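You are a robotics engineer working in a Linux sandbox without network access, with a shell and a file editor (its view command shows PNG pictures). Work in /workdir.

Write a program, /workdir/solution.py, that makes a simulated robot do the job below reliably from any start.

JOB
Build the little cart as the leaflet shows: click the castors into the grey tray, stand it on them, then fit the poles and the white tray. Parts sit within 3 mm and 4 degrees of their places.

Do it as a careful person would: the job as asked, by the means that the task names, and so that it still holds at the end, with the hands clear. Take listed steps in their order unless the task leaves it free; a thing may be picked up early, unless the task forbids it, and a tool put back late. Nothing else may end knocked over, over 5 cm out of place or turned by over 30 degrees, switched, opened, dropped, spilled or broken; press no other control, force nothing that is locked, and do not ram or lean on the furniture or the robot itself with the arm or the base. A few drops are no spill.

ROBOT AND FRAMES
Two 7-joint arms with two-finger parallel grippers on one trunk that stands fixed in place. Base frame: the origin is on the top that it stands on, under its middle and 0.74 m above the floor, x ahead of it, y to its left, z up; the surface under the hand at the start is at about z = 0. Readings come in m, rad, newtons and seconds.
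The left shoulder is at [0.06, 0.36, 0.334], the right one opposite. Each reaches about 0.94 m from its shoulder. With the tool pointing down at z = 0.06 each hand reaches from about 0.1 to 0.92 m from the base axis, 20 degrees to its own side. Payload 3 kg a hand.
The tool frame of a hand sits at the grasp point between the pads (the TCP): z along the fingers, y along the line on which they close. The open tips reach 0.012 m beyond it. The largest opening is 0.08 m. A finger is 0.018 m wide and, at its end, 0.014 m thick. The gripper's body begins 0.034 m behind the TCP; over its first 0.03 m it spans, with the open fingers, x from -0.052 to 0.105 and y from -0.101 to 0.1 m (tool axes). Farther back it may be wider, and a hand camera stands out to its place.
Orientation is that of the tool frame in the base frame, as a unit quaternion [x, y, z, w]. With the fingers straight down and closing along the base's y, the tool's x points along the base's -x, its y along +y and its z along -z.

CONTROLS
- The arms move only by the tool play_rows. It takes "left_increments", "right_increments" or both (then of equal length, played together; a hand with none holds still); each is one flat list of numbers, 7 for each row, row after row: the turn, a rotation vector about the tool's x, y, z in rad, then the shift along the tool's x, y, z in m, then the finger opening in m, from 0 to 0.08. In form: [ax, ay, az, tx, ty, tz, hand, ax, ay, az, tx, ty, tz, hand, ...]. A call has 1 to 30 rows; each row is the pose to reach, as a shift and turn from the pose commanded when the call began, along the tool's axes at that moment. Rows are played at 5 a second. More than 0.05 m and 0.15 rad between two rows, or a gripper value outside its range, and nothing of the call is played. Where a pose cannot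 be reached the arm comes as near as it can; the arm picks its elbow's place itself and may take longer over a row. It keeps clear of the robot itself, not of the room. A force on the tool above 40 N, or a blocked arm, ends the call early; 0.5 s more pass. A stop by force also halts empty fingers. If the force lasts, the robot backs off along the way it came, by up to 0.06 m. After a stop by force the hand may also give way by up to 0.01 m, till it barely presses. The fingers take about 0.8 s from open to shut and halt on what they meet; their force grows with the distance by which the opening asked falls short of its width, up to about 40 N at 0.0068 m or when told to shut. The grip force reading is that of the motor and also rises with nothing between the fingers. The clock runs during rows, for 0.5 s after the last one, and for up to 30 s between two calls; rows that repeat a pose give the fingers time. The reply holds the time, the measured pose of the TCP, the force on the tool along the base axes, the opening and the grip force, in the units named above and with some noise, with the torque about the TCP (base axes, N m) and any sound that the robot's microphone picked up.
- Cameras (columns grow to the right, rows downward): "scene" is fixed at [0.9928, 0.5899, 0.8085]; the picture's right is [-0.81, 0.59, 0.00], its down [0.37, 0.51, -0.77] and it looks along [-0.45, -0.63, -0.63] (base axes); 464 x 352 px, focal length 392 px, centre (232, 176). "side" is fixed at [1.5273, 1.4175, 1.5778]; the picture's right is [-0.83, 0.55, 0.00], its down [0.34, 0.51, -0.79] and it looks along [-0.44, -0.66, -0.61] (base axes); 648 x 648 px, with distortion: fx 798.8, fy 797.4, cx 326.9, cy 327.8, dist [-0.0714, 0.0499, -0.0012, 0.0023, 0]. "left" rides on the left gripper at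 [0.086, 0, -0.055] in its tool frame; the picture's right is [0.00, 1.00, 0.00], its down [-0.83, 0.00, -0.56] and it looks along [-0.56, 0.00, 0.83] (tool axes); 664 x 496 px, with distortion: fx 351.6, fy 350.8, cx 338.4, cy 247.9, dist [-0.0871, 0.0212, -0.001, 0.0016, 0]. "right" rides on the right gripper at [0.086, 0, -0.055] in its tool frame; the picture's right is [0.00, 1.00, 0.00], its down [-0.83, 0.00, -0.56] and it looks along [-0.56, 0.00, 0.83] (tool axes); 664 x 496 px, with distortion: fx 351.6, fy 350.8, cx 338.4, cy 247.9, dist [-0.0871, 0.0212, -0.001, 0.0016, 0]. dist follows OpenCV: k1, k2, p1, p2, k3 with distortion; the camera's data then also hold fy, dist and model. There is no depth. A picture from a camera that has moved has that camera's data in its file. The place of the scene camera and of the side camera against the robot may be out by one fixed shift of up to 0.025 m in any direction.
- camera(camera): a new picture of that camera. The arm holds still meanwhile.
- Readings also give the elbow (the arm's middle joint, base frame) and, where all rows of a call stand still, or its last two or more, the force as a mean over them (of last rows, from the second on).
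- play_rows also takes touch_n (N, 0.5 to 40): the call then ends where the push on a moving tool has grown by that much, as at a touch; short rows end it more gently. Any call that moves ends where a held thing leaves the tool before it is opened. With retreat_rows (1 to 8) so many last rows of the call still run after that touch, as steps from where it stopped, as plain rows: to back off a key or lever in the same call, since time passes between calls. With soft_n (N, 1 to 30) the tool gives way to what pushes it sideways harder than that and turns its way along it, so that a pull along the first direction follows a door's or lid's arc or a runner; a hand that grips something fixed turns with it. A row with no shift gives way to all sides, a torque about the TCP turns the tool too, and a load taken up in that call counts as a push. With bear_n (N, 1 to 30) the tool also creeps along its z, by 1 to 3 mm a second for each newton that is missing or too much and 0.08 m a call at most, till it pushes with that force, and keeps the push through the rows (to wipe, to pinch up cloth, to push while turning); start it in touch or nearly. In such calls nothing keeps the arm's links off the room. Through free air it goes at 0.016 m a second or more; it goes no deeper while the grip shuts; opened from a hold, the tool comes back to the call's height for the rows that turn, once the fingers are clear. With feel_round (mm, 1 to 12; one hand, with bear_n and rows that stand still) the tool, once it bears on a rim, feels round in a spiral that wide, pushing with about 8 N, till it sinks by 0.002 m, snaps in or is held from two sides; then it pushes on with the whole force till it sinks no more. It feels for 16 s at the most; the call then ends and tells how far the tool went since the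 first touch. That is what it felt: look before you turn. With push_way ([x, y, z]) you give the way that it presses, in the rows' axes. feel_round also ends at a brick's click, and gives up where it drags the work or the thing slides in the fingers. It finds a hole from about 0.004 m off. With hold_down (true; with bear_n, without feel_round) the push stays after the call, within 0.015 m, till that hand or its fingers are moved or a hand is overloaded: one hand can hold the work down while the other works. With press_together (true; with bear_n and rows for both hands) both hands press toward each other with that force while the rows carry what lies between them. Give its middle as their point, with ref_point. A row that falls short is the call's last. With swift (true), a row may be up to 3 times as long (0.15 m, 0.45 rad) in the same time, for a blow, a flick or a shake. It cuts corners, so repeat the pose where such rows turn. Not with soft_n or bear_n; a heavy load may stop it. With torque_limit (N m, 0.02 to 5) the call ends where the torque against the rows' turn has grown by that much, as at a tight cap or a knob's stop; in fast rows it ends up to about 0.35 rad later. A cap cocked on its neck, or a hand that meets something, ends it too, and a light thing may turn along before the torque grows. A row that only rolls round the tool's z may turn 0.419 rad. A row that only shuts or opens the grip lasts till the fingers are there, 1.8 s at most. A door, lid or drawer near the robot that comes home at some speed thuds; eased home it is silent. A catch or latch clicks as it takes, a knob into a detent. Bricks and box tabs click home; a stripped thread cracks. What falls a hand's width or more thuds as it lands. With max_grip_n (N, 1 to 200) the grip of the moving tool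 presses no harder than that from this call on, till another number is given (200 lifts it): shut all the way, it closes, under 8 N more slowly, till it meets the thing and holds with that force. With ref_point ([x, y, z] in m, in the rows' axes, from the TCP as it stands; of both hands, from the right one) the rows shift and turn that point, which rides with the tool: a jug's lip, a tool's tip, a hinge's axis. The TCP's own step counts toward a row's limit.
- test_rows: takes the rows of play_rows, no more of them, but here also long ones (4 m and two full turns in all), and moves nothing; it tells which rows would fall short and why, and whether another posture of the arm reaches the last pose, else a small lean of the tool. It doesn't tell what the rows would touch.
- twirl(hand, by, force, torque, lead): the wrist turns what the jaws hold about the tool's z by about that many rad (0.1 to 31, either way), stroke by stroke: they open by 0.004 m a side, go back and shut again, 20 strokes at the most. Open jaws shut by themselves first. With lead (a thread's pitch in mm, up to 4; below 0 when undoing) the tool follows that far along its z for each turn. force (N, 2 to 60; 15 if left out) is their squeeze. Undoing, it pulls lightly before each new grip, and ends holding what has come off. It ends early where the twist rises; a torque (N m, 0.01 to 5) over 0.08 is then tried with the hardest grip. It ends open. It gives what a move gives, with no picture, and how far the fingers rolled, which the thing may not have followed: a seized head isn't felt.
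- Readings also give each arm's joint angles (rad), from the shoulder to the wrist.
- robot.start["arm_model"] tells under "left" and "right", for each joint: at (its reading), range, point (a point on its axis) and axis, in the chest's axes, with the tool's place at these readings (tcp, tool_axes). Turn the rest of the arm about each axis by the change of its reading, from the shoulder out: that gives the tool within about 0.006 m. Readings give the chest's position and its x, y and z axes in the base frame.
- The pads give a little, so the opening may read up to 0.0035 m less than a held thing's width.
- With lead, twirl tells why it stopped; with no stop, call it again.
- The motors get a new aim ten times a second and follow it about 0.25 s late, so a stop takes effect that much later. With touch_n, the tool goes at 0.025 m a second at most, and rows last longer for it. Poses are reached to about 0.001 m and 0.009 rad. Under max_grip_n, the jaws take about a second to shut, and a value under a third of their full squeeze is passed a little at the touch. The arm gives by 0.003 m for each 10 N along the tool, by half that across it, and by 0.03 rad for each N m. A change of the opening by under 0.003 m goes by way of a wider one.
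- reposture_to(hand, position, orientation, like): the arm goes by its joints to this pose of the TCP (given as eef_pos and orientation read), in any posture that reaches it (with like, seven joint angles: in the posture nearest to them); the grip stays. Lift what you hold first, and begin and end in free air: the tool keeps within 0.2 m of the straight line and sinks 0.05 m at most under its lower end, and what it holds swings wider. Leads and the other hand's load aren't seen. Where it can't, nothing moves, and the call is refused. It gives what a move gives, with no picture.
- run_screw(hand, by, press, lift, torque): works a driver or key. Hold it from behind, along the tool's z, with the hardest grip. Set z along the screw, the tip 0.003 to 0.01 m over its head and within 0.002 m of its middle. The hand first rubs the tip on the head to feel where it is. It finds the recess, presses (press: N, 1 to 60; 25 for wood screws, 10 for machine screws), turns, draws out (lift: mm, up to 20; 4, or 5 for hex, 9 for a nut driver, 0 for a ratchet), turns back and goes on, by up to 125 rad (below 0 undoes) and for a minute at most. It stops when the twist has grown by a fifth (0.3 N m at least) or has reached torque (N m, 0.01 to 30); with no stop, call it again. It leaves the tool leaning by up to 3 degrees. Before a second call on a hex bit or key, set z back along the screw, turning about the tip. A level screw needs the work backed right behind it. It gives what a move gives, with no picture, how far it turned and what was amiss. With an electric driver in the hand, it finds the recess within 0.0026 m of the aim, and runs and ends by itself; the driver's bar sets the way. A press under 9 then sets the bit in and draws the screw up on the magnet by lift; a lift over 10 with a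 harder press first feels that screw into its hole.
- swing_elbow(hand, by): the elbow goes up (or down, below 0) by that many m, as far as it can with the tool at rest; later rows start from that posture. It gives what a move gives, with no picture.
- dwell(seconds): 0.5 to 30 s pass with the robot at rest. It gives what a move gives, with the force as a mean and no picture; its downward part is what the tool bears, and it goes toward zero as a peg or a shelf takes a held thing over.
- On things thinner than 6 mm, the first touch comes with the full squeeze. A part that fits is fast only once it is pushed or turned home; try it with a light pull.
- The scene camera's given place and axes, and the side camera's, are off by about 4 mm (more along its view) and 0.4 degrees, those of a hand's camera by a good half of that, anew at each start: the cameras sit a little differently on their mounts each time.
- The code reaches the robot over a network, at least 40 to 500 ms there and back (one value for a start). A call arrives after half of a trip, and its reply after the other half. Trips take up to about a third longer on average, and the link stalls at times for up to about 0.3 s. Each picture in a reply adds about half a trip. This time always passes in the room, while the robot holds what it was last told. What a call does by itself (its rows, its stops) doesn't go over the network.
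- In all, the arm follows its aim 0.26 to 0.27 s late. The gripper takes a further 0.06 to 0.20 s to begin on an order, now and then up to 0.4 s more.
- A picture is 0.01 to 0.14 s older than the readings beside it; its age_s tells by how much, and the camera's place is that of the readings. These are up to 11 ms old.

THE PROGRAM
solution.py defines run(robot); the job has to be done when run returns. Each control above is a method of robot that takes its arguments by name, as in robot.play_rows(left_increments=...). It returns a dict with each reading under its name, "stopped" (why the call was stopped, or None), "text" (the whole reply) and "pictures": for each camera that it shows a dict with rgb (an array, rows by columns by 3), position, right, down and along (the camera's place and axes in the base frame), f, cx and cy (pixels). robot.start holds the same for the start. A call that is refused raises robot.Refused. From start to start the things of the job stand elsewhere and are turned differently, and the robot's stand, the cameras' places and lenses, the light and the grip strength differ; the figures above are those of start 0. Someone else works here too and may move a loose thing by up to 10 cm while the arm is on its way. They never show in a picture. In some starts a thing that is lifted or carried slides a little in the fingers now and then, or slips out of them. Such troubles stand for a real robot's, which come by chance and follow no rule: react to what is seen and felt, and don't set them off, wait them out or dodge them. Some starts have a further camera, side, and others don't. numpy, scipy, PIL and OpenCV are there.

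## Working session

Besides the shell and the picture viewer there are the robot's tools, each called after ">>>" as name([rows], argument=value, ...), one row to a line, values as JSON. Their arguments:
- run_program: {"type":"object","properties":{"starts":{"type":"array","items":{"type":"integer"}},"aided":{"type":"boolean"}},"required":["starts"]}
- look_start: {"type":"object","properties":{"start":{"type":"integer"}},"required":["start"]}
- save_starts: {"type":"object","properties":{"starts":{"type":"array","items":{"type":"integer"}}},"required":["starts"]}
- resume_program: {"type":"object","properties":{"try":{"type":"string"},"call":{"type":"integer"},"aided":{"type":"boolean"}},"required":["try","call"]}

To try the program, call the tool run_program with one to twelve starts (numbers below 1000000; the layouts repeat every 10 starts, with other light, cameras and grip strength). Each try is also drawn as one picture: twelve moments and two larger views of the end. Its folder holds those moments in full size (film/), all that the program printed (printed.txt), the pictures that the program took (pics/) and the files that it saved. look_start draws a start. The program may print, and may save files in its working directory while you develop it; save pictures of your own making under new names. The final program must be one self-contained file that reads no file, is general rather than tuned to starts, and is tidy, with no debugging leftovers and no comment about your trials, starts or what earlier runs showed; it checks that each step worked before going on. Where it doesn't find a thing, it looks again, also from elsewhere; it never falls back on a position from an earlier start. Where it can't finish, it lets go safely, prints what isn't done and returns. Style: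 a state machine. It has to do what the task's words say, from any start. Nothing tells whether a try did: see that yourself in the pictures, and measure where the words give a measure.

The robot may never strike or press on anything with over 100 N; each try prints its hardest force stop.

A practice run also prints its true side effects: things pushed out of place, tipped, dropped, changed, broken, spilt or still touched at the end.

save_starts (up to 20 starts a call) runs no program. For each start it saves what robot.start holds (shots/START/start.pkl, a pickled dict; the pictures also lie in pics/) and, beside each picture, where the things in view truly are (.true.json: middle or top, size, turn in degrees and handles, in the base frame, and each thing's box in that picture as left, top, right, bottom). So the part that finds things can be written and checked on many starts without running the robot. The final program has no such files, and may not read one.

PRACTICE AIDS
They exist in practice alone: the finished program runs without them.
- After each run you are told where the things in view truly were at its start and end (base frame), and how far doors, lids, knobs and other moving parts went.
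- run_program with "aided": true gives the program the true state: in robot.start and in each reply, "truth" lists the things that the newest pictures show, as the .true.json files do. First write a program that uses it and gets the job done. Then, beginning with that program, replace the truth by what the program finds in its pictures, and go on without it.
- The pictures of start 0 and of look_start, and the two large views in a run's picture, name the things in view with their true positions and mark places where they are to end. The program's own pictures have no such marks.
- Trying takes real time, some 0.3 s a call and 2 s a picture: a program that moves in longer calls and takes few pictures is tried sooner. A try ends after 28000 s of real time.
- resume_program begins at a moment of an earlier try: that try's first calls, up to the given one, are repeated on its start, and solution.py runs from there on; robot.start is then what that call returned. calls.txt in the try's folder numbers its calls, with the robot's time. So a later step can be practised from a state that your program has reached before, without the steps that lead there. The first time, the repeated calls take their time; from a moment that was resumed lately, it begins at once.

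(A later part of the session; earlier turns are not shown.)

>>> run_program(starts=[62,63,65,66,67,68,69,70,71,73,75,77])

```text
start 62: the program ran to its end; ended at 520 s after 241 calls; force stops 0; side effects: none; picture: runs/041_start62/film.png
truly, at the start (base frame, m): grey cart tray middle [0.483, -0.058, 0.021], turned 84.0 degrees; cart pole middle [0.465, -0.443, 0.099], turned 0.0 degrees; cart pole middle [0.465, -0.363, 0.099], turned 0.0 degrees; cart pole middle [0.395, -0.443, 0.099], turned 0.0 degrees; cart pole middle [0.395, -0.363, 0.099], turned 0.0 degrees; white cart tray middle [0.567, 0.244, 0.021], turned 4.0 degrees; castor middle [0.615, -0.443, 0.043], turned 90.0 degrees; castor middle [0.615, -0.363, 0.043], turned 90.0 degrees; castor middle [0.535, -0.443, 0.043], turned 90.0 degrees; castor middle [0.535, -0.363, 0.043], turned 90.0 degrees; cart parts board middle [0.51, -0.403, 0.02], turned 90.0 degrees; cart leaflet middle [0.181, -0.009, 0.133], turned 96.0 degrees
truly, at the end (base frame, m): grey cart tray middle [0.48, -0.071, 0.068], turned -91.0 degrees; cart pole middle [0.404, 0.053, 0.155], turned -1.0 degrees; cart pole middle [0.401, -0.193, 0.155], turned 0.0 degrees; cart pole middle [0.559, 0.052, 0.155], turned -1.0 degrees; cart pole middle [0.557, -0.194, 0.155], turned -1.0 degrees; white cart tray middle [0.481, -0.071, 0.245], turned -90.0 degrees; castor middle [0.549, 0.052, 0.029], turned -90.0 degrees; castor middle [0.393, 0.053, 0.029], turned -90.0 degrees; castor middle [0.547, -0.194, 0.029], turned -91.0 degrees; castor middle [0.391, -0.193, 0.029], turned -91.0 degrees; cart parts board middle [0.51, -0.403, 0.02], turned 90.0 degrees
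fetch_grey_tray: the grey tray has slipped out of the fingers; The cart is built. | t 520.5 calls 241

start 63: the program ran to its end; ended at 748 s after 282 calls; force stops 0; side effects: none; picture: runs/041_start63/film.png
truly, at the start (base frame, m): grey cart tray middle [0.489, -0.087, 0.021], turned 90.0 degrees; cart pole middle [0.465, -0.443, 0.099], turned 0.0 degrees; cart pole middle [0.465, -0.363, 0.099], turned 0.0 degrees; cart pole middle [0.395, -0.443, 0.099], turned 0.0 degrees; cart pole middle [0.395, -0.363, 0.099], turned 0.0 degrees; white cart tray middle [0.531, 0.264, 0.021], turned 124.0 degrees; castor middle [0.615, -0.443, 0.043], turned 90.0 degrees; castor middle [0.328, -0.358, 0.016], turned -99.0 degrees; castor middle [0.535, -0.443, 0.043], turned 90.0 degrees; castor middle [0.547, -0.617, 0.021], turned -146.0 degrees; cart parts board middle [0.51, -0.403, 0.02], turned 90.0 degrees
truly, at the end (base frame, m): grey cart tray middle [0.478, -0.088, 0.068], turned -89.0 degrees; cart pole middle [0.402, -0.212, 0.155], turned 1.0 degrees; cart pole middle [0.398, 0.034, 0.155], turned 1.0 degrees; cart pole middle [0.558, -0.209, 0.155], turned 1.0 degrees; cart pole middle [0.554, 0.037, 0.155], turned 0.0 degrees; white cart tray middle [0.478, -0.087, 0.245], turned 91.0 degrees; castor middle [0.388, 0.034, 0.029], turned -90.0 degrees; castor middle [0.392, -0.212, 0.029], turned -90.0 degrees; castor middle [0.544, 0.037, 0.029], turned -89.0 degrees; castor middle [0.548, -0.209, 0.029], turned -89.0 degrees; cart parts board middle [0.51, -0.403, 0.02], turned 90.0 degrees
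The cart is built. | t 747.7 calls 282

start 65: the program ran to its end; ended at 647 s after 265 calls; force stops 0; side effects: none; picture: runs/041_start65/film.png
truly, at the start (base frame, m): grey cart tray middle [0.459, -0.08, 0.021], turned 90.0 degrees; cart pole middle [0.465, -0.443, 0.099], turned 0.0 degrees; cart pole middle [0.465, -0.363, 0.099], turned 0.0 degrees; cart pole middle [0.395, -0.443, 0.099], turned 0.0 degrees; cart pole middle [0.395, -0.363, 0.099], turned 0.0 degrees; white cart tray middle [0.569, 0.298, 0.021], turned -114.0 degrees; castor middle [0.615, -0.443, 0.043], turned 90.0 degrees; castor middle [0.694, -0.425, 0.021], turned 179.0 degrees; castor middle [0.445, -0.504, 0.022], turned -2.0 degrees; castor middle [0.535, -0.363, 0.043], turned 90.0 degrees; cart parts board middle [0.51, -0.403, 0.02], turned 90.0 degrees; cart leaflet middle [0.185, -0.087, 0.133], turned 89.0 degrees
truly, at the end (base frame, m): grey cart tray middle [0.48, -0.066, 0.068], turned -90.0 degrees; cart pole middle [0.402, 0.057, 0.155], turned 0.0 degrees; cart pole middle [0.401, -0.189, 0.155], turned 0.0 degrees; cart pole middle [0.558, 0.056, 0.155], turned 0.0 degrees; cart pole middle [0.557, -0.19, 0.155], turned 0.0 degrees; white cart tray middle [0.48, -0.067, 0.245], turned -90.0 degrees; castor middle [0.392, 0.057, 0.029], turned -90.0 degrees; castor middle [0.391, -0.189, 0.029], turned -91.0 degrees; castor middle [0.547, -0.19, 0.029], turned -91.0 degrees; castor middle [0.548, 0.056, 0.029], turned -90.0 degrees; cart parts board middle [0.51, -0.403, 0.02], turned 90.0 degrees
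The cart is built. | t 647.3 calls 265

start 66: the program ran to its end; ended at 722 s after 303 calls; force stops 0; side effects: none; picture: runs/041_start66/film.png
truly, at the start (base frame, m): grey cart tray middle [0.5, -0.093, 0.021], turned 90.0 degrees; cart pole middle [0.465, -0.443, 0.099], turned 0.0 degrees; cart pole middle [0.465, -0.363, 0.099], turned 0.0 degrees; cart pole middle [0.395, -0.443, 0.099], turned 0.0 degrees; cart pole middle [0.395, -0.363, 0.099], turned 0.0 degrees; white cart tray middle [0.446, 0.237, 0.021], turned 9.0 degrees; castor middle [0.615, -0.443, 0.043], turned 90.0 degrees; castor middle [0.615, -0.363, 0.043], turned 90.0 degrees; castor middle [0.365, -0.616, 0.021], turned 133.0 degrees; castor middle [0.535, -0.363, 0.043], turned 90.0 degrees; cart parts board middle [0.51, -0.403, 0.02], turned 90.0 degrees
truly, at the end (base frame, m): grey cart tray middle [0.478, -0.068, 0.068], turned -90.0 degrees; cart pole middle [0.399, -0.19, 0.155], turned 0.0 degrees; cart pole middle [0.4, 0.056, 0.155], turned 0.0 degrees; cart pole middle [0.555, -0.191, 0.155], turned 0.0 degrees; cart pole middle [0.556, 0.055, 0.155], turned 0.0 degrees; white cart tray middle [0.478, -0.067, 0.245], turned -90.0 degrees; castor middle [0.546, 0.055, 0.029], turned -90.0 degrees; castor middle [0.39, 0.056, 0.029], turned -90.0 degrees; castor middle [0.545, -0.191, 0.029], turned -90.0 degrees; castor middle [0.389, -0.19, 0.029], turned -90.0 degrees; cart parts board middle [0.51, -0.403, 0.02], turned 90.0 degrees
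place: the right arm stopped: stopped in row 15 (right hand): the held thing left the tool; fetch_white_tray: the white tray is not where it was; The cart is built. | t 721.4 calls 303

start 67: the program ran to its end; ended at 676 s after 308 calls; force stops 0; side effects: none; picture: runs/041_start67/film.png
truly, at the start (base frame, m): grey cart tray middle [0.471, -0.125, 0.021], turned 88.0 degrees; cart pole middle [0.465, -0.493, 0.099], turned 0.0 degrees; cart pole middle [0.465, -0.413, 0.099], turned 0.0 degrees; cart pole middle [0.395, -0.493, 0.099], turned 0.0 degrees; cart pole middle [0.395, -0.413, 0.099], turned 0.0 degrees; white cart tray middle [0.464, 0.212, 0.021], turned -176.0 degrees; castor middle [0.615, -0.493, 0.043], turned 90.0 degrees; castor middle [0.571, -0.332, 0.021], turned 82.0 degrees; castor middle [0.535, -0.493, 0.043], turned 90.0 degrees; castor middle [0.449, -0.553, 0.022], turned -5.0 degrees; cart parts board middle [0.51, -0.453, 0.02], turned 90.0 degrees; cart leaflet middle [0.188, -0.03, 0.133], turned 94.0 degrees
truly, at the end (base frame, m): grey cart tray middle [0.478, -0.07, 0.068], turned 90.0 degrees; cart pole middle [0.401, 0.053, 0.155], turned 0.0 degrees; cart pole middle [0.4, -0.193, 0.155], turned 0.0 degrees; cart pole middle [0.557, 0.053, 0.155], turned -1.0 degrees; cart pole middle [0.556, -0.193, 0.155], turned 0.0 degrees; white cart tray middle [0.479, -0.07, 0.245], turned 90.0 degrees; castor middle [0.566, -0.194, 0.029], turned 89.0 degrees; castor middle [0.567, 0.053, 0.029], turned 90.0 degrees; castor middle [0.41, -0.193, 0.029], turned 90.0 degrees; castor middle [0.411, 0.053, 0.029], turned 89.0 degrees; cart parts board middle [0.51, -0.45, 0.02], turned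 91.0 degrees
place: the right arm stopped: it fell short; The cart is built. | t 676.4 calls 308

start 68: the program ran to its end; ended at 603 s after 268 calls; force stops 0; side effects: none; picture: runs/041_start68/film.png
truly, at the start (base frame, m): grey cart tray middle [0.469, -0.074, 0.021], turned 88.0 degrees; cart pole middle [0.465, -0.443, 0.099], turned 0.0 degrees; cart pole middle [0.465, -0.363, 0.099], turned 0.0 degrees; cart pole middle [0.395, -0.443, 0.099], turned 0.0 degrees; cart pole middle [0.395, -0.363, 0.099], turned 0.0 degrees; white cart tray middle [0.573, 0.276, 0.021], turned -81.0 degrees; castor middle [0.615, -0.443, 0.043], turned 90.0 degrees; castor middle [0.615, -0.363, 0.043], turned 90.0 degrees; castor middle [0.535, -0.443, 0.043], turned 90.0 degrees; castor middle [0.559, -0.554, 0.021], turned -120.0 degrees; cart parts board middle [0.51, -0.403, 0.02], turned 90.0 degrees; cart leaflet middle [0.213, 0.02, 0.133], turned 94.0 degrees
truly, at the end (base frame, m): grey cart tray middle [0.5, -0.069, 0.068], turned -90.0 degrees; cart pole middle [0.421, 0.054, 0.155], turned 0.0 degrees; cart pole middle [0.422, -0.192, 0.155], turned 0.0 degrees; cart pole middle [0.578, -0.191, 0.155], turned 0.0 degrees; cart pole middle [0.577, 0.055, 0.155], turned 0.0 degrees; white cart tray middle [0.5, -0.069, 0.245], turned -90.0 degrees; castor middle [0.567, 0.054, 0.029], turned -89.0 degrees; castor middle [0.411, 0.054, 0.029], turned -89.0 degrees; castor middle [0.412, -0.192, 0.029], turned -90.0 degrees; castor middle [0.568, -0.192, 0.029], turned -90.0 degrees; cart parts board middle [0.51, -0.403, 0.02], turned 90.0 degrees
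fetch_grey_tray: the grey tray has slipped out of the fingers; The cart is built. | t 603.2 calls 268

start 69: the program ran to its end; ended at 1577 s after 691 calls; force stops 1, the hardest at 52 N; side effects: none; picture: runs/041_start69/film.png
truly, at the start (base frame, m): grey cart tray middle [0.474, -0.077, 0.021], turned 87.0 degrees; cart pole middle [0.465, -0.443, 0.099], turned 0.0 degrees; cart pole middle [0.465, -0.363, 0.099], turned 0.0 degrees; cart pole middle [0.395, -0.443, 0.099], turned 0.0 degrees; cart pole middle [0.395, -0.363, 0.099], turned 0.0 degrees; white cart tray middle [0.513, 0.248, 0.021], turned -100.0 degrees; castor middle [0.615, -0.443, 0.043], turned 90.0 degrees; castor middle [0.615, -0.363, 0.043], turned 90.0 degrees; castor middle [0.535, -0.443, 0.043], turned 90.0 degrees; castor middle [0.366, -0.599, 0.021], turned 131.0 degrees; cart parts board middle [0.51, -0.403, 0.02], turned 90.0 degrees
truly, at the end (base frame, m): grey cart tray middle [0.482, -0.088, 0.068], turned -90.0 degrees; cart pole middle [0.404, -0.211, 0.155], turned 69.0 degrees; cart pole middle [0.403, 0.035, 0.155], turned -174.0 degrees; cart pole middle [0.559, 0.036, 0.155], turned 53.0 degrees; cart pole middle [0.56, -0.21, 0.155], turned 53.0 degrees; white cart tray middle [0.481, -0.088, 0.245], turned -90.0 degrees; castor middle [0.55, -0.21, 0.029], turned -90.0 degrees; castor middle [0.549, 0.036, 0.029], turned -90.0 degrees; castor middle [0.393, 0.035, 0.029], turned -90.0 degrees; castor middle [0.394, -0.211, 0.029], turned -90.0 degrees; cart parts board middle [0.305, -0.446, 0.02], turned 143.0 degrees
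survey: the board is not found; survey: the board is not found; survey: the board is not found; fetch_castor: the right arm stopped: stopped (right hand): the force on the tool passed it; fetch_castor: there is no way to take a castor; fetch_castor: the castor is not where it was; place: the right arm stopped: stopped (right hand): the held thing left the tool; the comm; place: the left arm stopped: stopped in row 10 (left hand): the held thing left the tool; ; The cart is built. | t 1577.1 calls 691

start 70: the program ran to its end; ended at 608 s after 246 calls; force stops 0; side effects: none; picture: runs/041_start70/film.png
truly, at the start (base frame, m): grey cart tray middle [0.459, -0.073, 0.021], turned 84.0 degrees; cart pole middle [0.465, -0.443, 0.099], turned 0.0 degrees; cart pole middle [0.465, -0.363, 0.099], turned 0.0 degrees; cart pole middle [0.395, -0.443, 0.099], turned 0.0 degrees; cart pole middle [0.395, -0.363, 0.099], turned 0.0 degrees; white cart tray middle [0.488, 0.26, 0.021], turned 114.0 degrees; castor middle [0.615, -0.443, 0.043], turned 90.0 degrees; castor middle [0.615, -0.363, 0.043], turned 90.0 degrees; castor middle [0.566, -0.53, 0.021], turned -118.0 degrees; castor middle [0.535, -0.363, 0.043], turned 90.0 degrees; cart parts board middle [0.51, -0.403, 0.02], turned 90.0 degrees; cart leaflet middle [0.175, -0.068, 0.133], turned 90.0 degrees
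truly, at the end (base frame, m): grey cart tray middle [0.478, -0.071, 0.068], turned -90.0 degrees; cart pole middle [0.4, 0.053, 0.155], turned 0.0 degrees; cart pole middle [0.399, -0.193, 0.155], turned 0.0 degrees; cart pole middle [0.556, 0.052, 0.155], turned -1.0 degrees; cart pole middle [0.555, -0.194, 0.155], turned 0.0 degrees; white cart tray middle [0.477, -0.071, 0.245], turned 90.0 degrees; castor middle [0.546, 0.052, 0.029], turned -90.0 degrees; castor middle [0.39, 0.053, 0.029], turned -91.0 degrees; castor middle [0.545, -0.194, 0.029], turned -90.0 degrees; castor middle [0.389, -0.193, 0.029], turned -90.0 degrees; cart parts board middle [0.51, -0.403, 0.02], turned 90.0 degrees
The cart is built. | t 608.2 calls 246

start 71: the program ran to its end; ended at 819 s after 357 calls; force stops 0; side effects: none; picture: runs/041_start71/film.png
truly, at the start (base frame, m): grey cart tray middle [0.5, -0.093, 0.021], turned 90.0 degrees; cart pole middle [0.465, -0.443, 0.099], turned 0.0 degrees; cart pole middle [0.465, -0.363, 0.099], turned 0.0 degrees; cart pole middle [0.395, -0.443, 0.099], turned 0.0 degrees; cart pole middle [0.395, -0.363, 0.099], turned 0.0 degrees; white cart tray middle [0.497, 0.303, 0.021], turned 136.0 degrees; castor middle [0.615, -0.443, 0.043], turned 90.0 degrees; castor middle [0.709, -0.186, 0.021], turned -6.0 degrees; castor middle [0.535, -0.443, 0.043], turned 90.0 degrees; castor middle [0.319, -0.521, 0.021], turned 83.0 degrees; cart parts board middle [0.51, -0.403, 0.02], turned 90.0 degrees; cart leaflet middle [0.17, -0.068, 0.133], turned 86.0 degrees
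truly, at the end (base frame, m): grey cart tray middle [0.474, -0.079, 0.068], turned -82.0 degrees; cart pole middle [0.379, 0.031, 0.155], turned 8.0 degrees; cart pole middle [0.415, -0.212, 0.155], turned 8.0 degrees; cart pole middle [0.534, 0.054, 0.155], turned 7.0 degrees; cart pole middle [0.569, -0.19, 0.155], turned 7.0 degrees; white cart tray middle [0.474, -0.079, 0.245], turned 98.0 degrees; castor middle [0.369, 0.03, 0.029], turned -82.0 degrees; castor middle [0.405, -0.214, 0.029], turned -77.0 degrees; castor middle [0.524, 0.052, 0.029], turned -81.0 degrees; castor middle [0.559, -0.191, 0.029], turned -82.0 degrees; cart parts board middle [0.51, -0.403, 0.02], turned 90.0 degrees
place: the right arm stopped: stopped in row 28 (right hand): the held thing left the tool; place: it does not show how the white tray lies in the fingers; survey: the grey tray is not found; The cart is built. | t 819.1 calls 357

start 73: the program ran to its end; ended at 624 s after 292 calls; force stops 0; side effects: none; picture: runs/041_start73/film.png
truly, at the start (base frame, m): grey cart tray middle [0.489, -0.087, 0.021], turned 90.0 degrees; cart pole middle [0.465, -0.443, 0.099], turned 0.0 degrees; cart pole middle [0.465, -0.363, 0.099], turned 0.0 degrees; cart pole middle [0.395, -0.443, 0.099], turned 0.0 degrees; cart pole middle [0.395, -0.363, 0.099], turned 0.0 degrees; white cart tray middle [0.531, 0.264, 0.021], turned 124.0 degrees; castor middle [0.615, -0.443, 0.043], turned 90.0 degrees; castor middle [0.328, -0.358, 0.016], turned -99.0 degrees; castor middle [0.535, -0.443, 0.043], turned 90.0 degrees; castor middle [0.547, -0.617, 0.021], turned -146.0 degrees; cart parts board middle [0.51, -0.403, 0.02], turned 90.0 degrees
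truly, at the end (base frame, m): grey cart tray middle [0.48, -0.089, 0.068], turned -91.0 degrees; cart pole middle [0.403, 0.035, 0.155], turned -1.0 degrees; cart pole middle [0.4, -0.211, 0.155], turned 0.0 degrees; cart pole middle [0.559, 0.033, 0.155], turned -1.0 degrees; cart pole middle [0.556, -0.213, 0.155], turned -1.0 degrees; white cart tray middle [0.48, -0.089, 0.245], turned 89.0 degrees; castor middle [0.393, 0.035, 0.029], turned -91.0 degrees; castor middle [0.39, -0.211, 0.029], turned -92.0 degrees; castor middle [0.549, 0.033, 0.029], turned -90.0 degrees; castor middle [0.546, -0.213, 0.029], turned -91.0 degrees; cart parts board middle [0.51, -0.403, 0.02], turned 90.0 degrees
The cart is built. | t 624.2 calls 292

start 75: the program ran to its end; ended at 631 s after 278 calls; force stops 0; side effects: none; picture: runs/041_start75/film.png
truly, at the start (base frame, m): grey cart tray middle [0.459, -0.08, 0.021], turned 90.0 degrees; cart pole middle [0.465, -0.443, 0.099], turned 0.0 degrees; cart pole middle [0.465, -0.363, 0.099], turned 0.0 degrees; cart pole middle [0.395, -0.443, 0.099], turned 0.0 degrees; cart pole middle [0.395, -0.363, 0.099], turned 0.0 degrees; white cart tray middle [0.569, 0.298, 0.021], turned -114.0 degrees; castor middle [0.615, -0.443, 0.043], turned 90.0 degrees; castor middle [0.694, -0.425, 0.021], turned 179.0 degrees; castor middle [0.445, -0.504, 0.022], turned -2.0 degrees; castor middle [0.535, -0.363, 0.043], turned 90.0 degrees; cart parts board middle [0.51, -0.403, 0.02], turned 90.0 degrees; cart leaflet middle [0.185, -0.087, 0.133], turned 89.0 degrees
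truly, at the end (base frame, m): grey cart tray middle [0.479, -0.07, 0.068], turned -90.0 degrees; cart pole middle [0.401, -0.193, 0.155], turned 0.0 degrees; cart pole middle [0.402, 0.053, 0.155], turned 0.0 degrees; cart pole middle [0.558, 0.052, 0.155], turned 0.0 degrees; cart pole middle [0.557, -0.194, 0.155], turned 0.0 degrees; white cart tray middle [0.479, -0.07, 0.245], turned -90.0 degrees; castor middle [0.548, 0.052, 0.029], turned -90.0 degrees; castor middle [0.391, -0.193, 0.029], turned -90.0 degrees; castor middle [0.547, -0.194, 0.029], turned -91.0 degrees; castor middle [0.392, 0.053, 0.029], turned -90.0 degrees; cart parts board middle [0.51, -0.403, 0.02], turned 90.0 degrees
The cart is built. | t 630.9 calls 278

start 77: the program ran to its end; ended at 900 s after 406 calls; force stops 0; side effects: none; picture: runs/041_start77/film.png
truly, at the start (base frame, m): grey cart tray middle [0.471, -0.125, 0.021], turned 88.0 degrees; cart pole middle [0.465, -0.493, 0.099], turned 0.0 degrees; cart pole middle [0.465, -0.413, 0.099], turned 0.0 degrees; cart pole middle [0.395, -0.493, 0.099], turned 0.0 degrees; cart pole middle [0.395, -0.413, 0.099], turned 0.0 degrees; white cart tray middle [0.464, 0.212, 0.021], turned -176.0 degrees; castor middle [0.615, -0.493, 0.043], turned 90.0 degrees; castor middle [0.571, -0.332, 0.021], turned 82.0 degrees; castor middle [0.535, -0.493, 0.043], turned 90.0 degrees; castor middle [0.449, -0.553, 0.022], turned -5.0 degrees; cart parts board middle [0.51, -0.453, 0.02], turned 90.0 degrees; cart leaflet middle [0.188, -0.03, 0.133], turned 94.0 degrees
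truly, at the end (base frame, m): grey cart tray middle [0.479, -0.07, 0.068], turned 90.0 degrees; cart pole middle [0.402, 0.054, 0.155], turned 22.0 degrees; cart pole middle [0.4, -0.192, 0.155], turned 0.0 degrees; cart pole middle [0.558, 0.053, 0.155], turned 3.0 degrees; cart pole middle [0.556, -0.193, 0.155], turned 0.0 degrees; white cart tray middle [0.479, -0.07, 0.245], turned -90.0 degrees; castor middle [0.566, -0.193, 0.029], turned 89.0 degrees; castor middle [0.412, 0.054, 0.029], turned 90.0 degrees; castor middle [0.41, -0.192, 0.029], turned 90.0 degrees; castor middle [0.568, 0.053, 0.029], turned 90.0 degrees; cart parts board middle [0.51, -0.453, 0.02], turned 90.0 degrees
hand_over: the left arm stopped: stopped in row 3 (left hand): the held thing left the too; place: the right arm stopped: stopped in row 23 (right hand): the held thing left the tool; fetch_pole: the pole has slipped out of the fingers; fetch_white_tray: the white tray is not where it was; The cart is built. | t 899.6 calls 406
```

```bash
cd /workdir && cut -c1-230 runs/041_start69/trace.txt | head -120
```

```text
== survey call 0 pic 0 t 0 real 0 cpu 0
    fit board pic3 [0.46, 0.46] moved 0.0 0.0 -> [ 507.68 -401.01   -0.79] yaw -0.24 z [0.0001 0.0002 1.    ]
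survey: the board is not found
== recover call 9 pic 4 t 16 real 18 cpu 2
== survey call 9 pic 4 t 16 real 18 cpu 2
    fit board pic7 [0.36, 0.36] moved 0.0 0.0 -> [ 507.93 -401.54    0.11] yaw -0.14 z [-0.      0.0001  1.    ]
survey: the board is not found
== recover call 18 pic 8 t 35 real 35 cpu 4
== survey call 18 pic 8 t 35 real 35 cpu 4
    fit board pic11 [0.47, 0.47] moved 0.0 0.0 -> [ 505.59 -402.39   -0.48] yaw -179.98 z [-0.0001 -0.0001  1.    ]
survey: the board is not found
== recover call 27 pic 12 t 52 real 51 cpu 6
== survey call 27 pic 12 t 52 real 51 cpu 6
    fit board pic13 [0.49, 0.51] moved 0.1 0.0 -> [ 504.06 -401.18    0.2 ] yaw -179.93 z [0.0002 0.0001 1.    ]
    fit grey tray pic13 [0.54, 0.36] moved 0.9 0.0 -> [477.54 -76.71  -1.31] yaw 87.26 z [ 0.0004 -0.0003 -1.    ]
    fit white tray pic13 [0.78] moved 0.9 0.0 -> [515.17 247.33  38.28] yaw 79.96 z [-0.0003 -0.0003  1.    ]
    things boa@-[ 504. -401.    0.] unk@bo unk@bo unk@bo gre@-[478. -77.  -1.] whi@-[515. 247.  38.] str@-[ 405. -501.   26.] str@-[ 366. -597.   21.] str@-[ 330. -485.   23.] str@-[ 332. -380.   24.] str@-[ 411. -384.   46.] str@
== calibrate_cameras call 32 pic 14 t 63 real 63 cpu 9
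calibrated 0.9409774935959226
calibrated 0.9440122699536803
    fit board pic23 [0.54, 0.64] moved 3.4 0.1 -> [ 507.05 -402.68    0.48] yaw -179.86 z [-0.0001  0.0002  1.    ]
    fit grey tray pic23 [0.91] moved 0.5 0.1 -> [473.19 -76.7    0.07] yaw 87.20 z [-0.0007  0.0007 -1.    ]
    fit white tray pic23 [0.93] moved 4.5 0.0 -> [510.95 248.22  39.52] yaw 79.93 z [-0.0001 -0.0001  1.    ]
    things boa@-[ 507. -403.    0.] gre@-[473. -77.   0.] whi@-[511. 248.  40.] unk@bo unk@bo unk@bo str@-[ 409. -501.   26.] str@-[ 371. -596.   21.] str@-[ 333. -485.   23.] str@-[ 338. -380.   26.] str@-[ 416. -384.   46.]
== fetch_castor call 54 pic 24 t 116 real 109 cpu 12
stray [ 0.4157 -0.3842  0.0458] [ 0.334  -0.3868  0.0286] [ 0.2001 -0.6307  0.7498] 0.25252356925619895
stray [ 0.4085 -0.5005  0.0263] [ 0.3635 -0.4896  0.0239] [-0.4574 -0.2942 -0.8392] 0.33149791604235307
  [69] repos r 155.4  stopped (right hand): the force on the tool passed its limit at 52 N ( [0.3487, -0.5847, 0.1507] F [-0.2, 3.5, 6.9] [-0.1, 0.48, -0.21] g 0.0798 
fetch_castor: the right arm stopped: stopped (right hand): the force on the tool passed its limit at 52 N (the readings are from after the stop); the commanded pose is now the measured one
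== recover call 69 pic 29 t 155 real 165 cpu 22
== survey call 70 pic 29 t 160 real 168 cpu 22
    fit board pic32 [0.18, 0.19] moved 0.0 0.0 -> [ 507.05 -402.68    0.48] yaw -179.86 z [-0.0001  0.0002  1.    ]
    fit board pic32 [0.77] moved 0.1 0.0 -> [ 313.46 -456.73    0.35] yaw 52.33 z [0.0012 0.0008 1.    ]
    fit grey tray pic32 [0.94] moved 0.5 0.0 -> [473.   -76.63  -0.36] yaw 87.20 z [-0.001   0.0001 -1.    ]
    fit white tray pic32 [0.89] moved 0.4 0.0 -> [511.09 248.2   39.9 ] yaw 79.90 z [ 0.     -0.0005  1.    ]
    things gre@-[473. -77.  -0.] whi@-[511. 248.  40.] boa@-[ 313. -457.    0.] cas@bo unk@bo str@-[ 189. -464.   31.] str@-[ 332. -348.   45.] str@-[ 371. -608.   20.] str@-[ 397. -399.   46.] str@-[ 245. -583.   42.]
== fetch_castor call 80 pic 33 t 180 real 188 cpu 26
fetch_castor: there is no way to take a castor
== recover call 81 pic 33 t 193 real 211 cpu 37
== survey call 81 pic 33 t 193 real 211 cpu 37
    fit board pic36 [0.79] moved 0.4 0.0 -> [ 313.1  -456.7     0.58] yaw 52.34 z [0.0017 0.0009 1.    ]
    fit grey tray pic36 [0.96] moved 0.5 0.0 -> [473.3  -76.48  -0.03] yaw 87.19 z [-0.0011  0.0004 -1.    ]
    fit white tray pic36 [0.91] moved 0.7 0.0 -> [511.62 248.27  40.38] yaw 79.89 z [ 0.0002 -0.0005  1.    ]
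    things gre@-[473. -76.  -0.] whi@-[512. 248.  40.] boa@-[ 313. -457.    1.] str@-[ 189. -464.   31.] cas@bo str@-[ 332. -348.   45.] str@-[ 397. -396.   46.] str@-[ 371. -608.   20.] str@-[ 263. -574.   60.] str@-[ 212. -654. 
== fetch_castor call 90 pic 37 t 215 real 233 cpu 39
plan right castor [ 0.353  -0.4609  0.0524] tilts 11 10 (0.056, 0.036, 0.3, False) [ 0.3794 -0.195   0.0685]
    fit castor pic37 [0.62, 0.59] moved 0.6 0.9 -> [ 353.36 -460.53   52.73] yaw 45.09 z [ 0.0537 -0.0604 -0.9967]
    fit castor pic37 [0.62, 0.59] moved 0.4 0.9 -> [ 353.48 -460.71   53.11] yaw 44.78 z [ 0.0675 -0.0644 -0.9956]
    fit castor pic38 [0.43, 0.42] moved 0.0 0.0 -> [ 353.48 -460.71   53.11] yaw 44.78 z [ 0.0675 -0.0644 -0.9956]
fetch_castor: the castor is not where it was
== recover call 99 pic 39 t 234 real 254 cpu 42
== survey call 100 pic 39 t 239 real 259 cpu 42
    fit board pic42 [0.53, 0.79] moved 14.2 0.8 -> [ 304.27 -445.53    0.71] yaw 53.13 z [0.0021 0.0012 1.    ]
    fit grey tray pic42 [0.95] moved 0.3 0.0 -> [473.36 -76.67  -0.31] yaw 87.20 z [-0.001   0.0002 -1.    ]
    fit white tray pic42 [0.91] moved 0.2 0.0 -> [511.44 248.31  40.29] yaw 79.92 z [ 0.0002 -0.0008  1.    ]
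    things gre@-[473. -77.  -0.] whi@-[511. 248.  40.] boa@-[ 304. -446.    1.] pol@bo pol@bo pol@bo str@-[ 369. -609.   21.] str@-[ 341. -453.   39.] str@-[ 324. -336.   46.] str@-[ 387. -386.   46.]
== fetch_castor call 110 pic 43 t 257 real 280 cpu 45
stray [ 0.3873 -0.3855  0.046 ] [ 0.3872 -0.3851  0.051 ] [ 0.3356  0.0525 -0.9405] 0.7246050474189841
stray [ 0.3694 -0.6089  0.0205] [ 0.3712 -0.6076  0.0199] [-0.935  -0.3471  0.0733] 0.7460026078059263
stray [ 0.3409 -0.4525  0.0389] [ 0.3418 -0.4504  0.0507] [ 0.2614  0.0427 -0.9643] 0.7606666373135258
stray [ 0.3238 -0.3358  0.046 ] [ 0.3238 -0.3371  0.0516] [ 0.2867  0.0375 -0.9573] 0.7420344340551601
plan right castor [ 0.3418 -0.4504  0.0507] tilts 29 40 (0.044, 0.036, 1.0, False) [ 0.3795 -0.1952  0.0683]
    fit castor pic51 [0.83] moved 0.6 0.7 -> [ 341.47 -450.55   51.23] yaw 44.85 z [ 0.2618  0.0548 -0.9636]
    fit castor pic51 [0.82] moved 0.1 0.2 -> [ 341.46 -450.49   51.26] yaw 44.79 z [ 0.2618  0.0575 -0.9634]
    fit castor pic52 [0.91] moved 0.5 0.4 -> [ 341.87 -450.25   51.49] yaw 44.88 z [ 0.2678  0.061  -0.9616]
    fit castor pic52 [0.88] moved 0.2 0.1 -> [ 341.72 -450.31   51.39] yaw 44.77 z [ 0.2688  0.0611 -0.9613]
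== place call 139 pic 53 t 332 real 376 cpu 70
    hold 1 0.74 [-0.4 -0.3 -1.1] 0.6 [-0.1 -0.9  1.5]
    hold 5 0.74 [-0.4 -0.3 -1.1] 0.6 [-0.1 -0.9  1.5]
    hold 75 0.74 [-0.5 -0.4 -1.1] 0.6 [-0.1 -0.8  1.5]
    axle 0.6
    fit grey tray pic55 [0.94] moved 1.7 0.0 -> [473.32 -77.35   1.19] yaw 87.20 z [-0.0002  0.0002 -1.    ]
  miss [-0.7 -0.2 17.6]
  [148] play_ r 365.5 {'touch_n': 10.0} stopped in row 11 (right hand): the force on the tool changed by as mu [0.3835, -0.1966, 0.0724] F [0.1, 0.1, 0.6] [0.0, -0.03, -0.01] g 0.0357 ['heard: snap']
  high -0.1 True [0.1 0.1 0.6]
== fetch_castor call 150 pic 56 t 368 real 439 cpu 83
plan right castor [ 0.3712 -0.6076  0.0199] tilts 16 17 (np.float64(0.058), np.float64(0.04377821552579403), 8.0, True) [ 0.46   -0.55    0.0225]
    fit castor pic56 [0.7, 0.7] moved 0.5 0.5 -> [ 370.9  -607.95   19.81] yaw -149.77 z [-0.935  -0.3466  0.0752]
    fit castor pic56 [0.71] moved 0.0 0.1 -> [ 370.89 -607.98   19.79] yaw -148.38 z [-0.9351 -0.3463  0.0752]
== fetch_castor call 159 pic 57 t 391 real 460 cpu 89
plan right castor [ 0.3238 -0.3371  0.0516] tilts 36 50 (0.056, 0.036, 0.3, False) [ 0.5352 -0.2035  0.0697]
    fit castor pic58 [0.88] moved 0.7 2.5 -> [ 323.36 -337.39   51.16] yaw 37.73 z [ 0.3221  0.0594 -0.9449]
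    fit castor pic58 [0.86] moved 0.1 0.3 -> [ 323.46 -337.41   51.15] yaw 37.97 z [ 0.3254  0.0596 -0.9437]
== place call 174 pic 59 t 421 real 482 cpu 95
    hold 1 0.76 [-0.4 -0.2  0.1] 0.5 [ 0.  -0.2  2.1]
    hold 5 0.76 [-0.4 -0.2  0.1] 0.5 [ 0.  -0.2  2.1]
    axle 0.5
    fit grey tray pic61 [0.84] moved 0.3 0.1 -> [473.47 -77.61   1.33] yaw 87.25 z [-0.0004  0.0012 -1.    ]
  miss [-0.1 -0.3 17.9]
  [183] play_ r 442.6 {'touch_n': 10.0} stopped in row 11 (right hand): the force on the tool changed by as mu [0.5367, -0.2048, 0.0702] F [-1.4, -0.1, 0.6] [-0.03, -0.22, 0.02] g 0.0356 ['heard: snap']
  high 0.7 True [-1.4 -0.1  0.6]
== fetch_castor call 185 pic 62 t 445 real 510 cpu 97
plan right castor [ 0.3709 -0.608   0.0198] tilts 21 22 (np.float64(0.058), np.float64(0.04438434917302059), 8.0, True) [ 0.52   -0.61    0.0225]
    fit castor pic62 [0.68, 0.68] moved 0.3 0.3 -> [ 370.78 -608.26   19.71] yaw -152.46 z [-0.9355 -0.3455  0.0733]
    fit castor pic62 [0.68, 0.68] moved 0.0 0.1 -> [ 370.78 -608.27   19.68] yaw -153.41 z [-0.9353 -0.3461  0.0735]
== place call 208 pic 63 t 489 real 545 cpu 105
== lay_down call 214 pic 63 t 498 real 552 cpu 105
  [215] play_ r 500.8 {'touch_n': 3} stopped in row 12 (right hand): the force on the tool changed by as mu [0.522, -0.6071, 0.0269] F [0.3, -0.5, 0.3] [-0.02, -0.03, -0.02] g 0.0412 
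  laid [ 0.5203 -0.6102  0.0196] [ 0.7026 -0.7064  0.086 ]
stray [ 0.52   -0.61    0.0225] [ 0.5195 -0.6098  0.0208] [ 0.6639 -0.7398  0.109 ] 0.8000718187935152
== fetch_castor call 221 pic 65 t 509 real 564 cpu 107
plan right castor [ 0.5195 -0.6098  0.0208] tilts 16 15 (0.056, 0.036, 0.3, False) [ 0.52   -0.61    0.0225]
    fit castor pic65 [0.78] moved 1.4 2.3 -> [ 519.23 -608.5    20.15] yaw -48.81 z [ 0.6569 -0.7396  0.1465]
    fit castor pic65 [0.75] moved 0.1 1.3 -> [ 519.32 -608.38   20.16] yaw -46.64 z [ 0.6493 -0.7419  0.1671]
== place call 238 pic 66 t 542 real 591 cpu 114
== lay_down call 239 pic 66 t 543 real 592 cpu 114
  [240] play_ r 546.0 {'touch_n': 3} stopped in row 11 (right hand): the force on the tool changed by as mu [0.5192, -0.6106, 0.0224] F [0.2, 0.2, 1.8] [-0.03, -0.03, -0.02] g 0.0356 
  laid [ 0.5194 -0.6108  0.021 ] [ 0.7049 -0.7038  0.0883]
stray [ 0.52   -0.61    0.0225] [ 0.5174 -0.6088  0.0197] [ 0.6896 -0.688   0.226 ] 0.7961041501561742
== fetch_castor call 246 pic 68 t 555 real 603 cpu 116
plan right castor [ 0.5174 -0.6088  0.0197] tilts 23 15 (0.056, 0.036, 0.3, False) [ 0.52   -0.61    0.0225]
    fit castor pic68 [0.77] moved 0.7 3.2 -> [ 516.88 -608.37   19.39] yaw -44.90 z [ 0.6807 -0.6768  0.2802]
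    fit castor pic68 [0.77] moved 0.0 0.2 -> [ 516.87 -608.37   19.37] yaw -44.98 z [ 0.6803 -0.676   0.2834]
== place call 259 pic 69 t 583 real 628 cpu 124
  [261] repos r 586.4  stopped (right hand): the held thing left the tool; the commanded pose [0.5779, -0.5482, 0.0631] F [-0.6, 0.0, -1.4] [0.0, -0.01, -0.03] g 0.0 
place: the right arm stopped: stopped (right hand): the held thing left the tool; the commanded pose is now the measured one
== recover call 261 pic 69 t 586 real 631 cpu 124
== survey call 263 pic 69 t 593 real 634 cpu 125
    fit board pic72 [0.91] moved 0.2 0.1 -> [ 304.13 -445.44    0.86] yaw 53.22 z [0.0023 0.0016 1.    ]
    fit grey tray pic72 [0.92] moved 1.5 0.3 -> [472.89 -76.81   0.23] yaw 86.96 z [-0.0004  0.0005 -1.    ]
```

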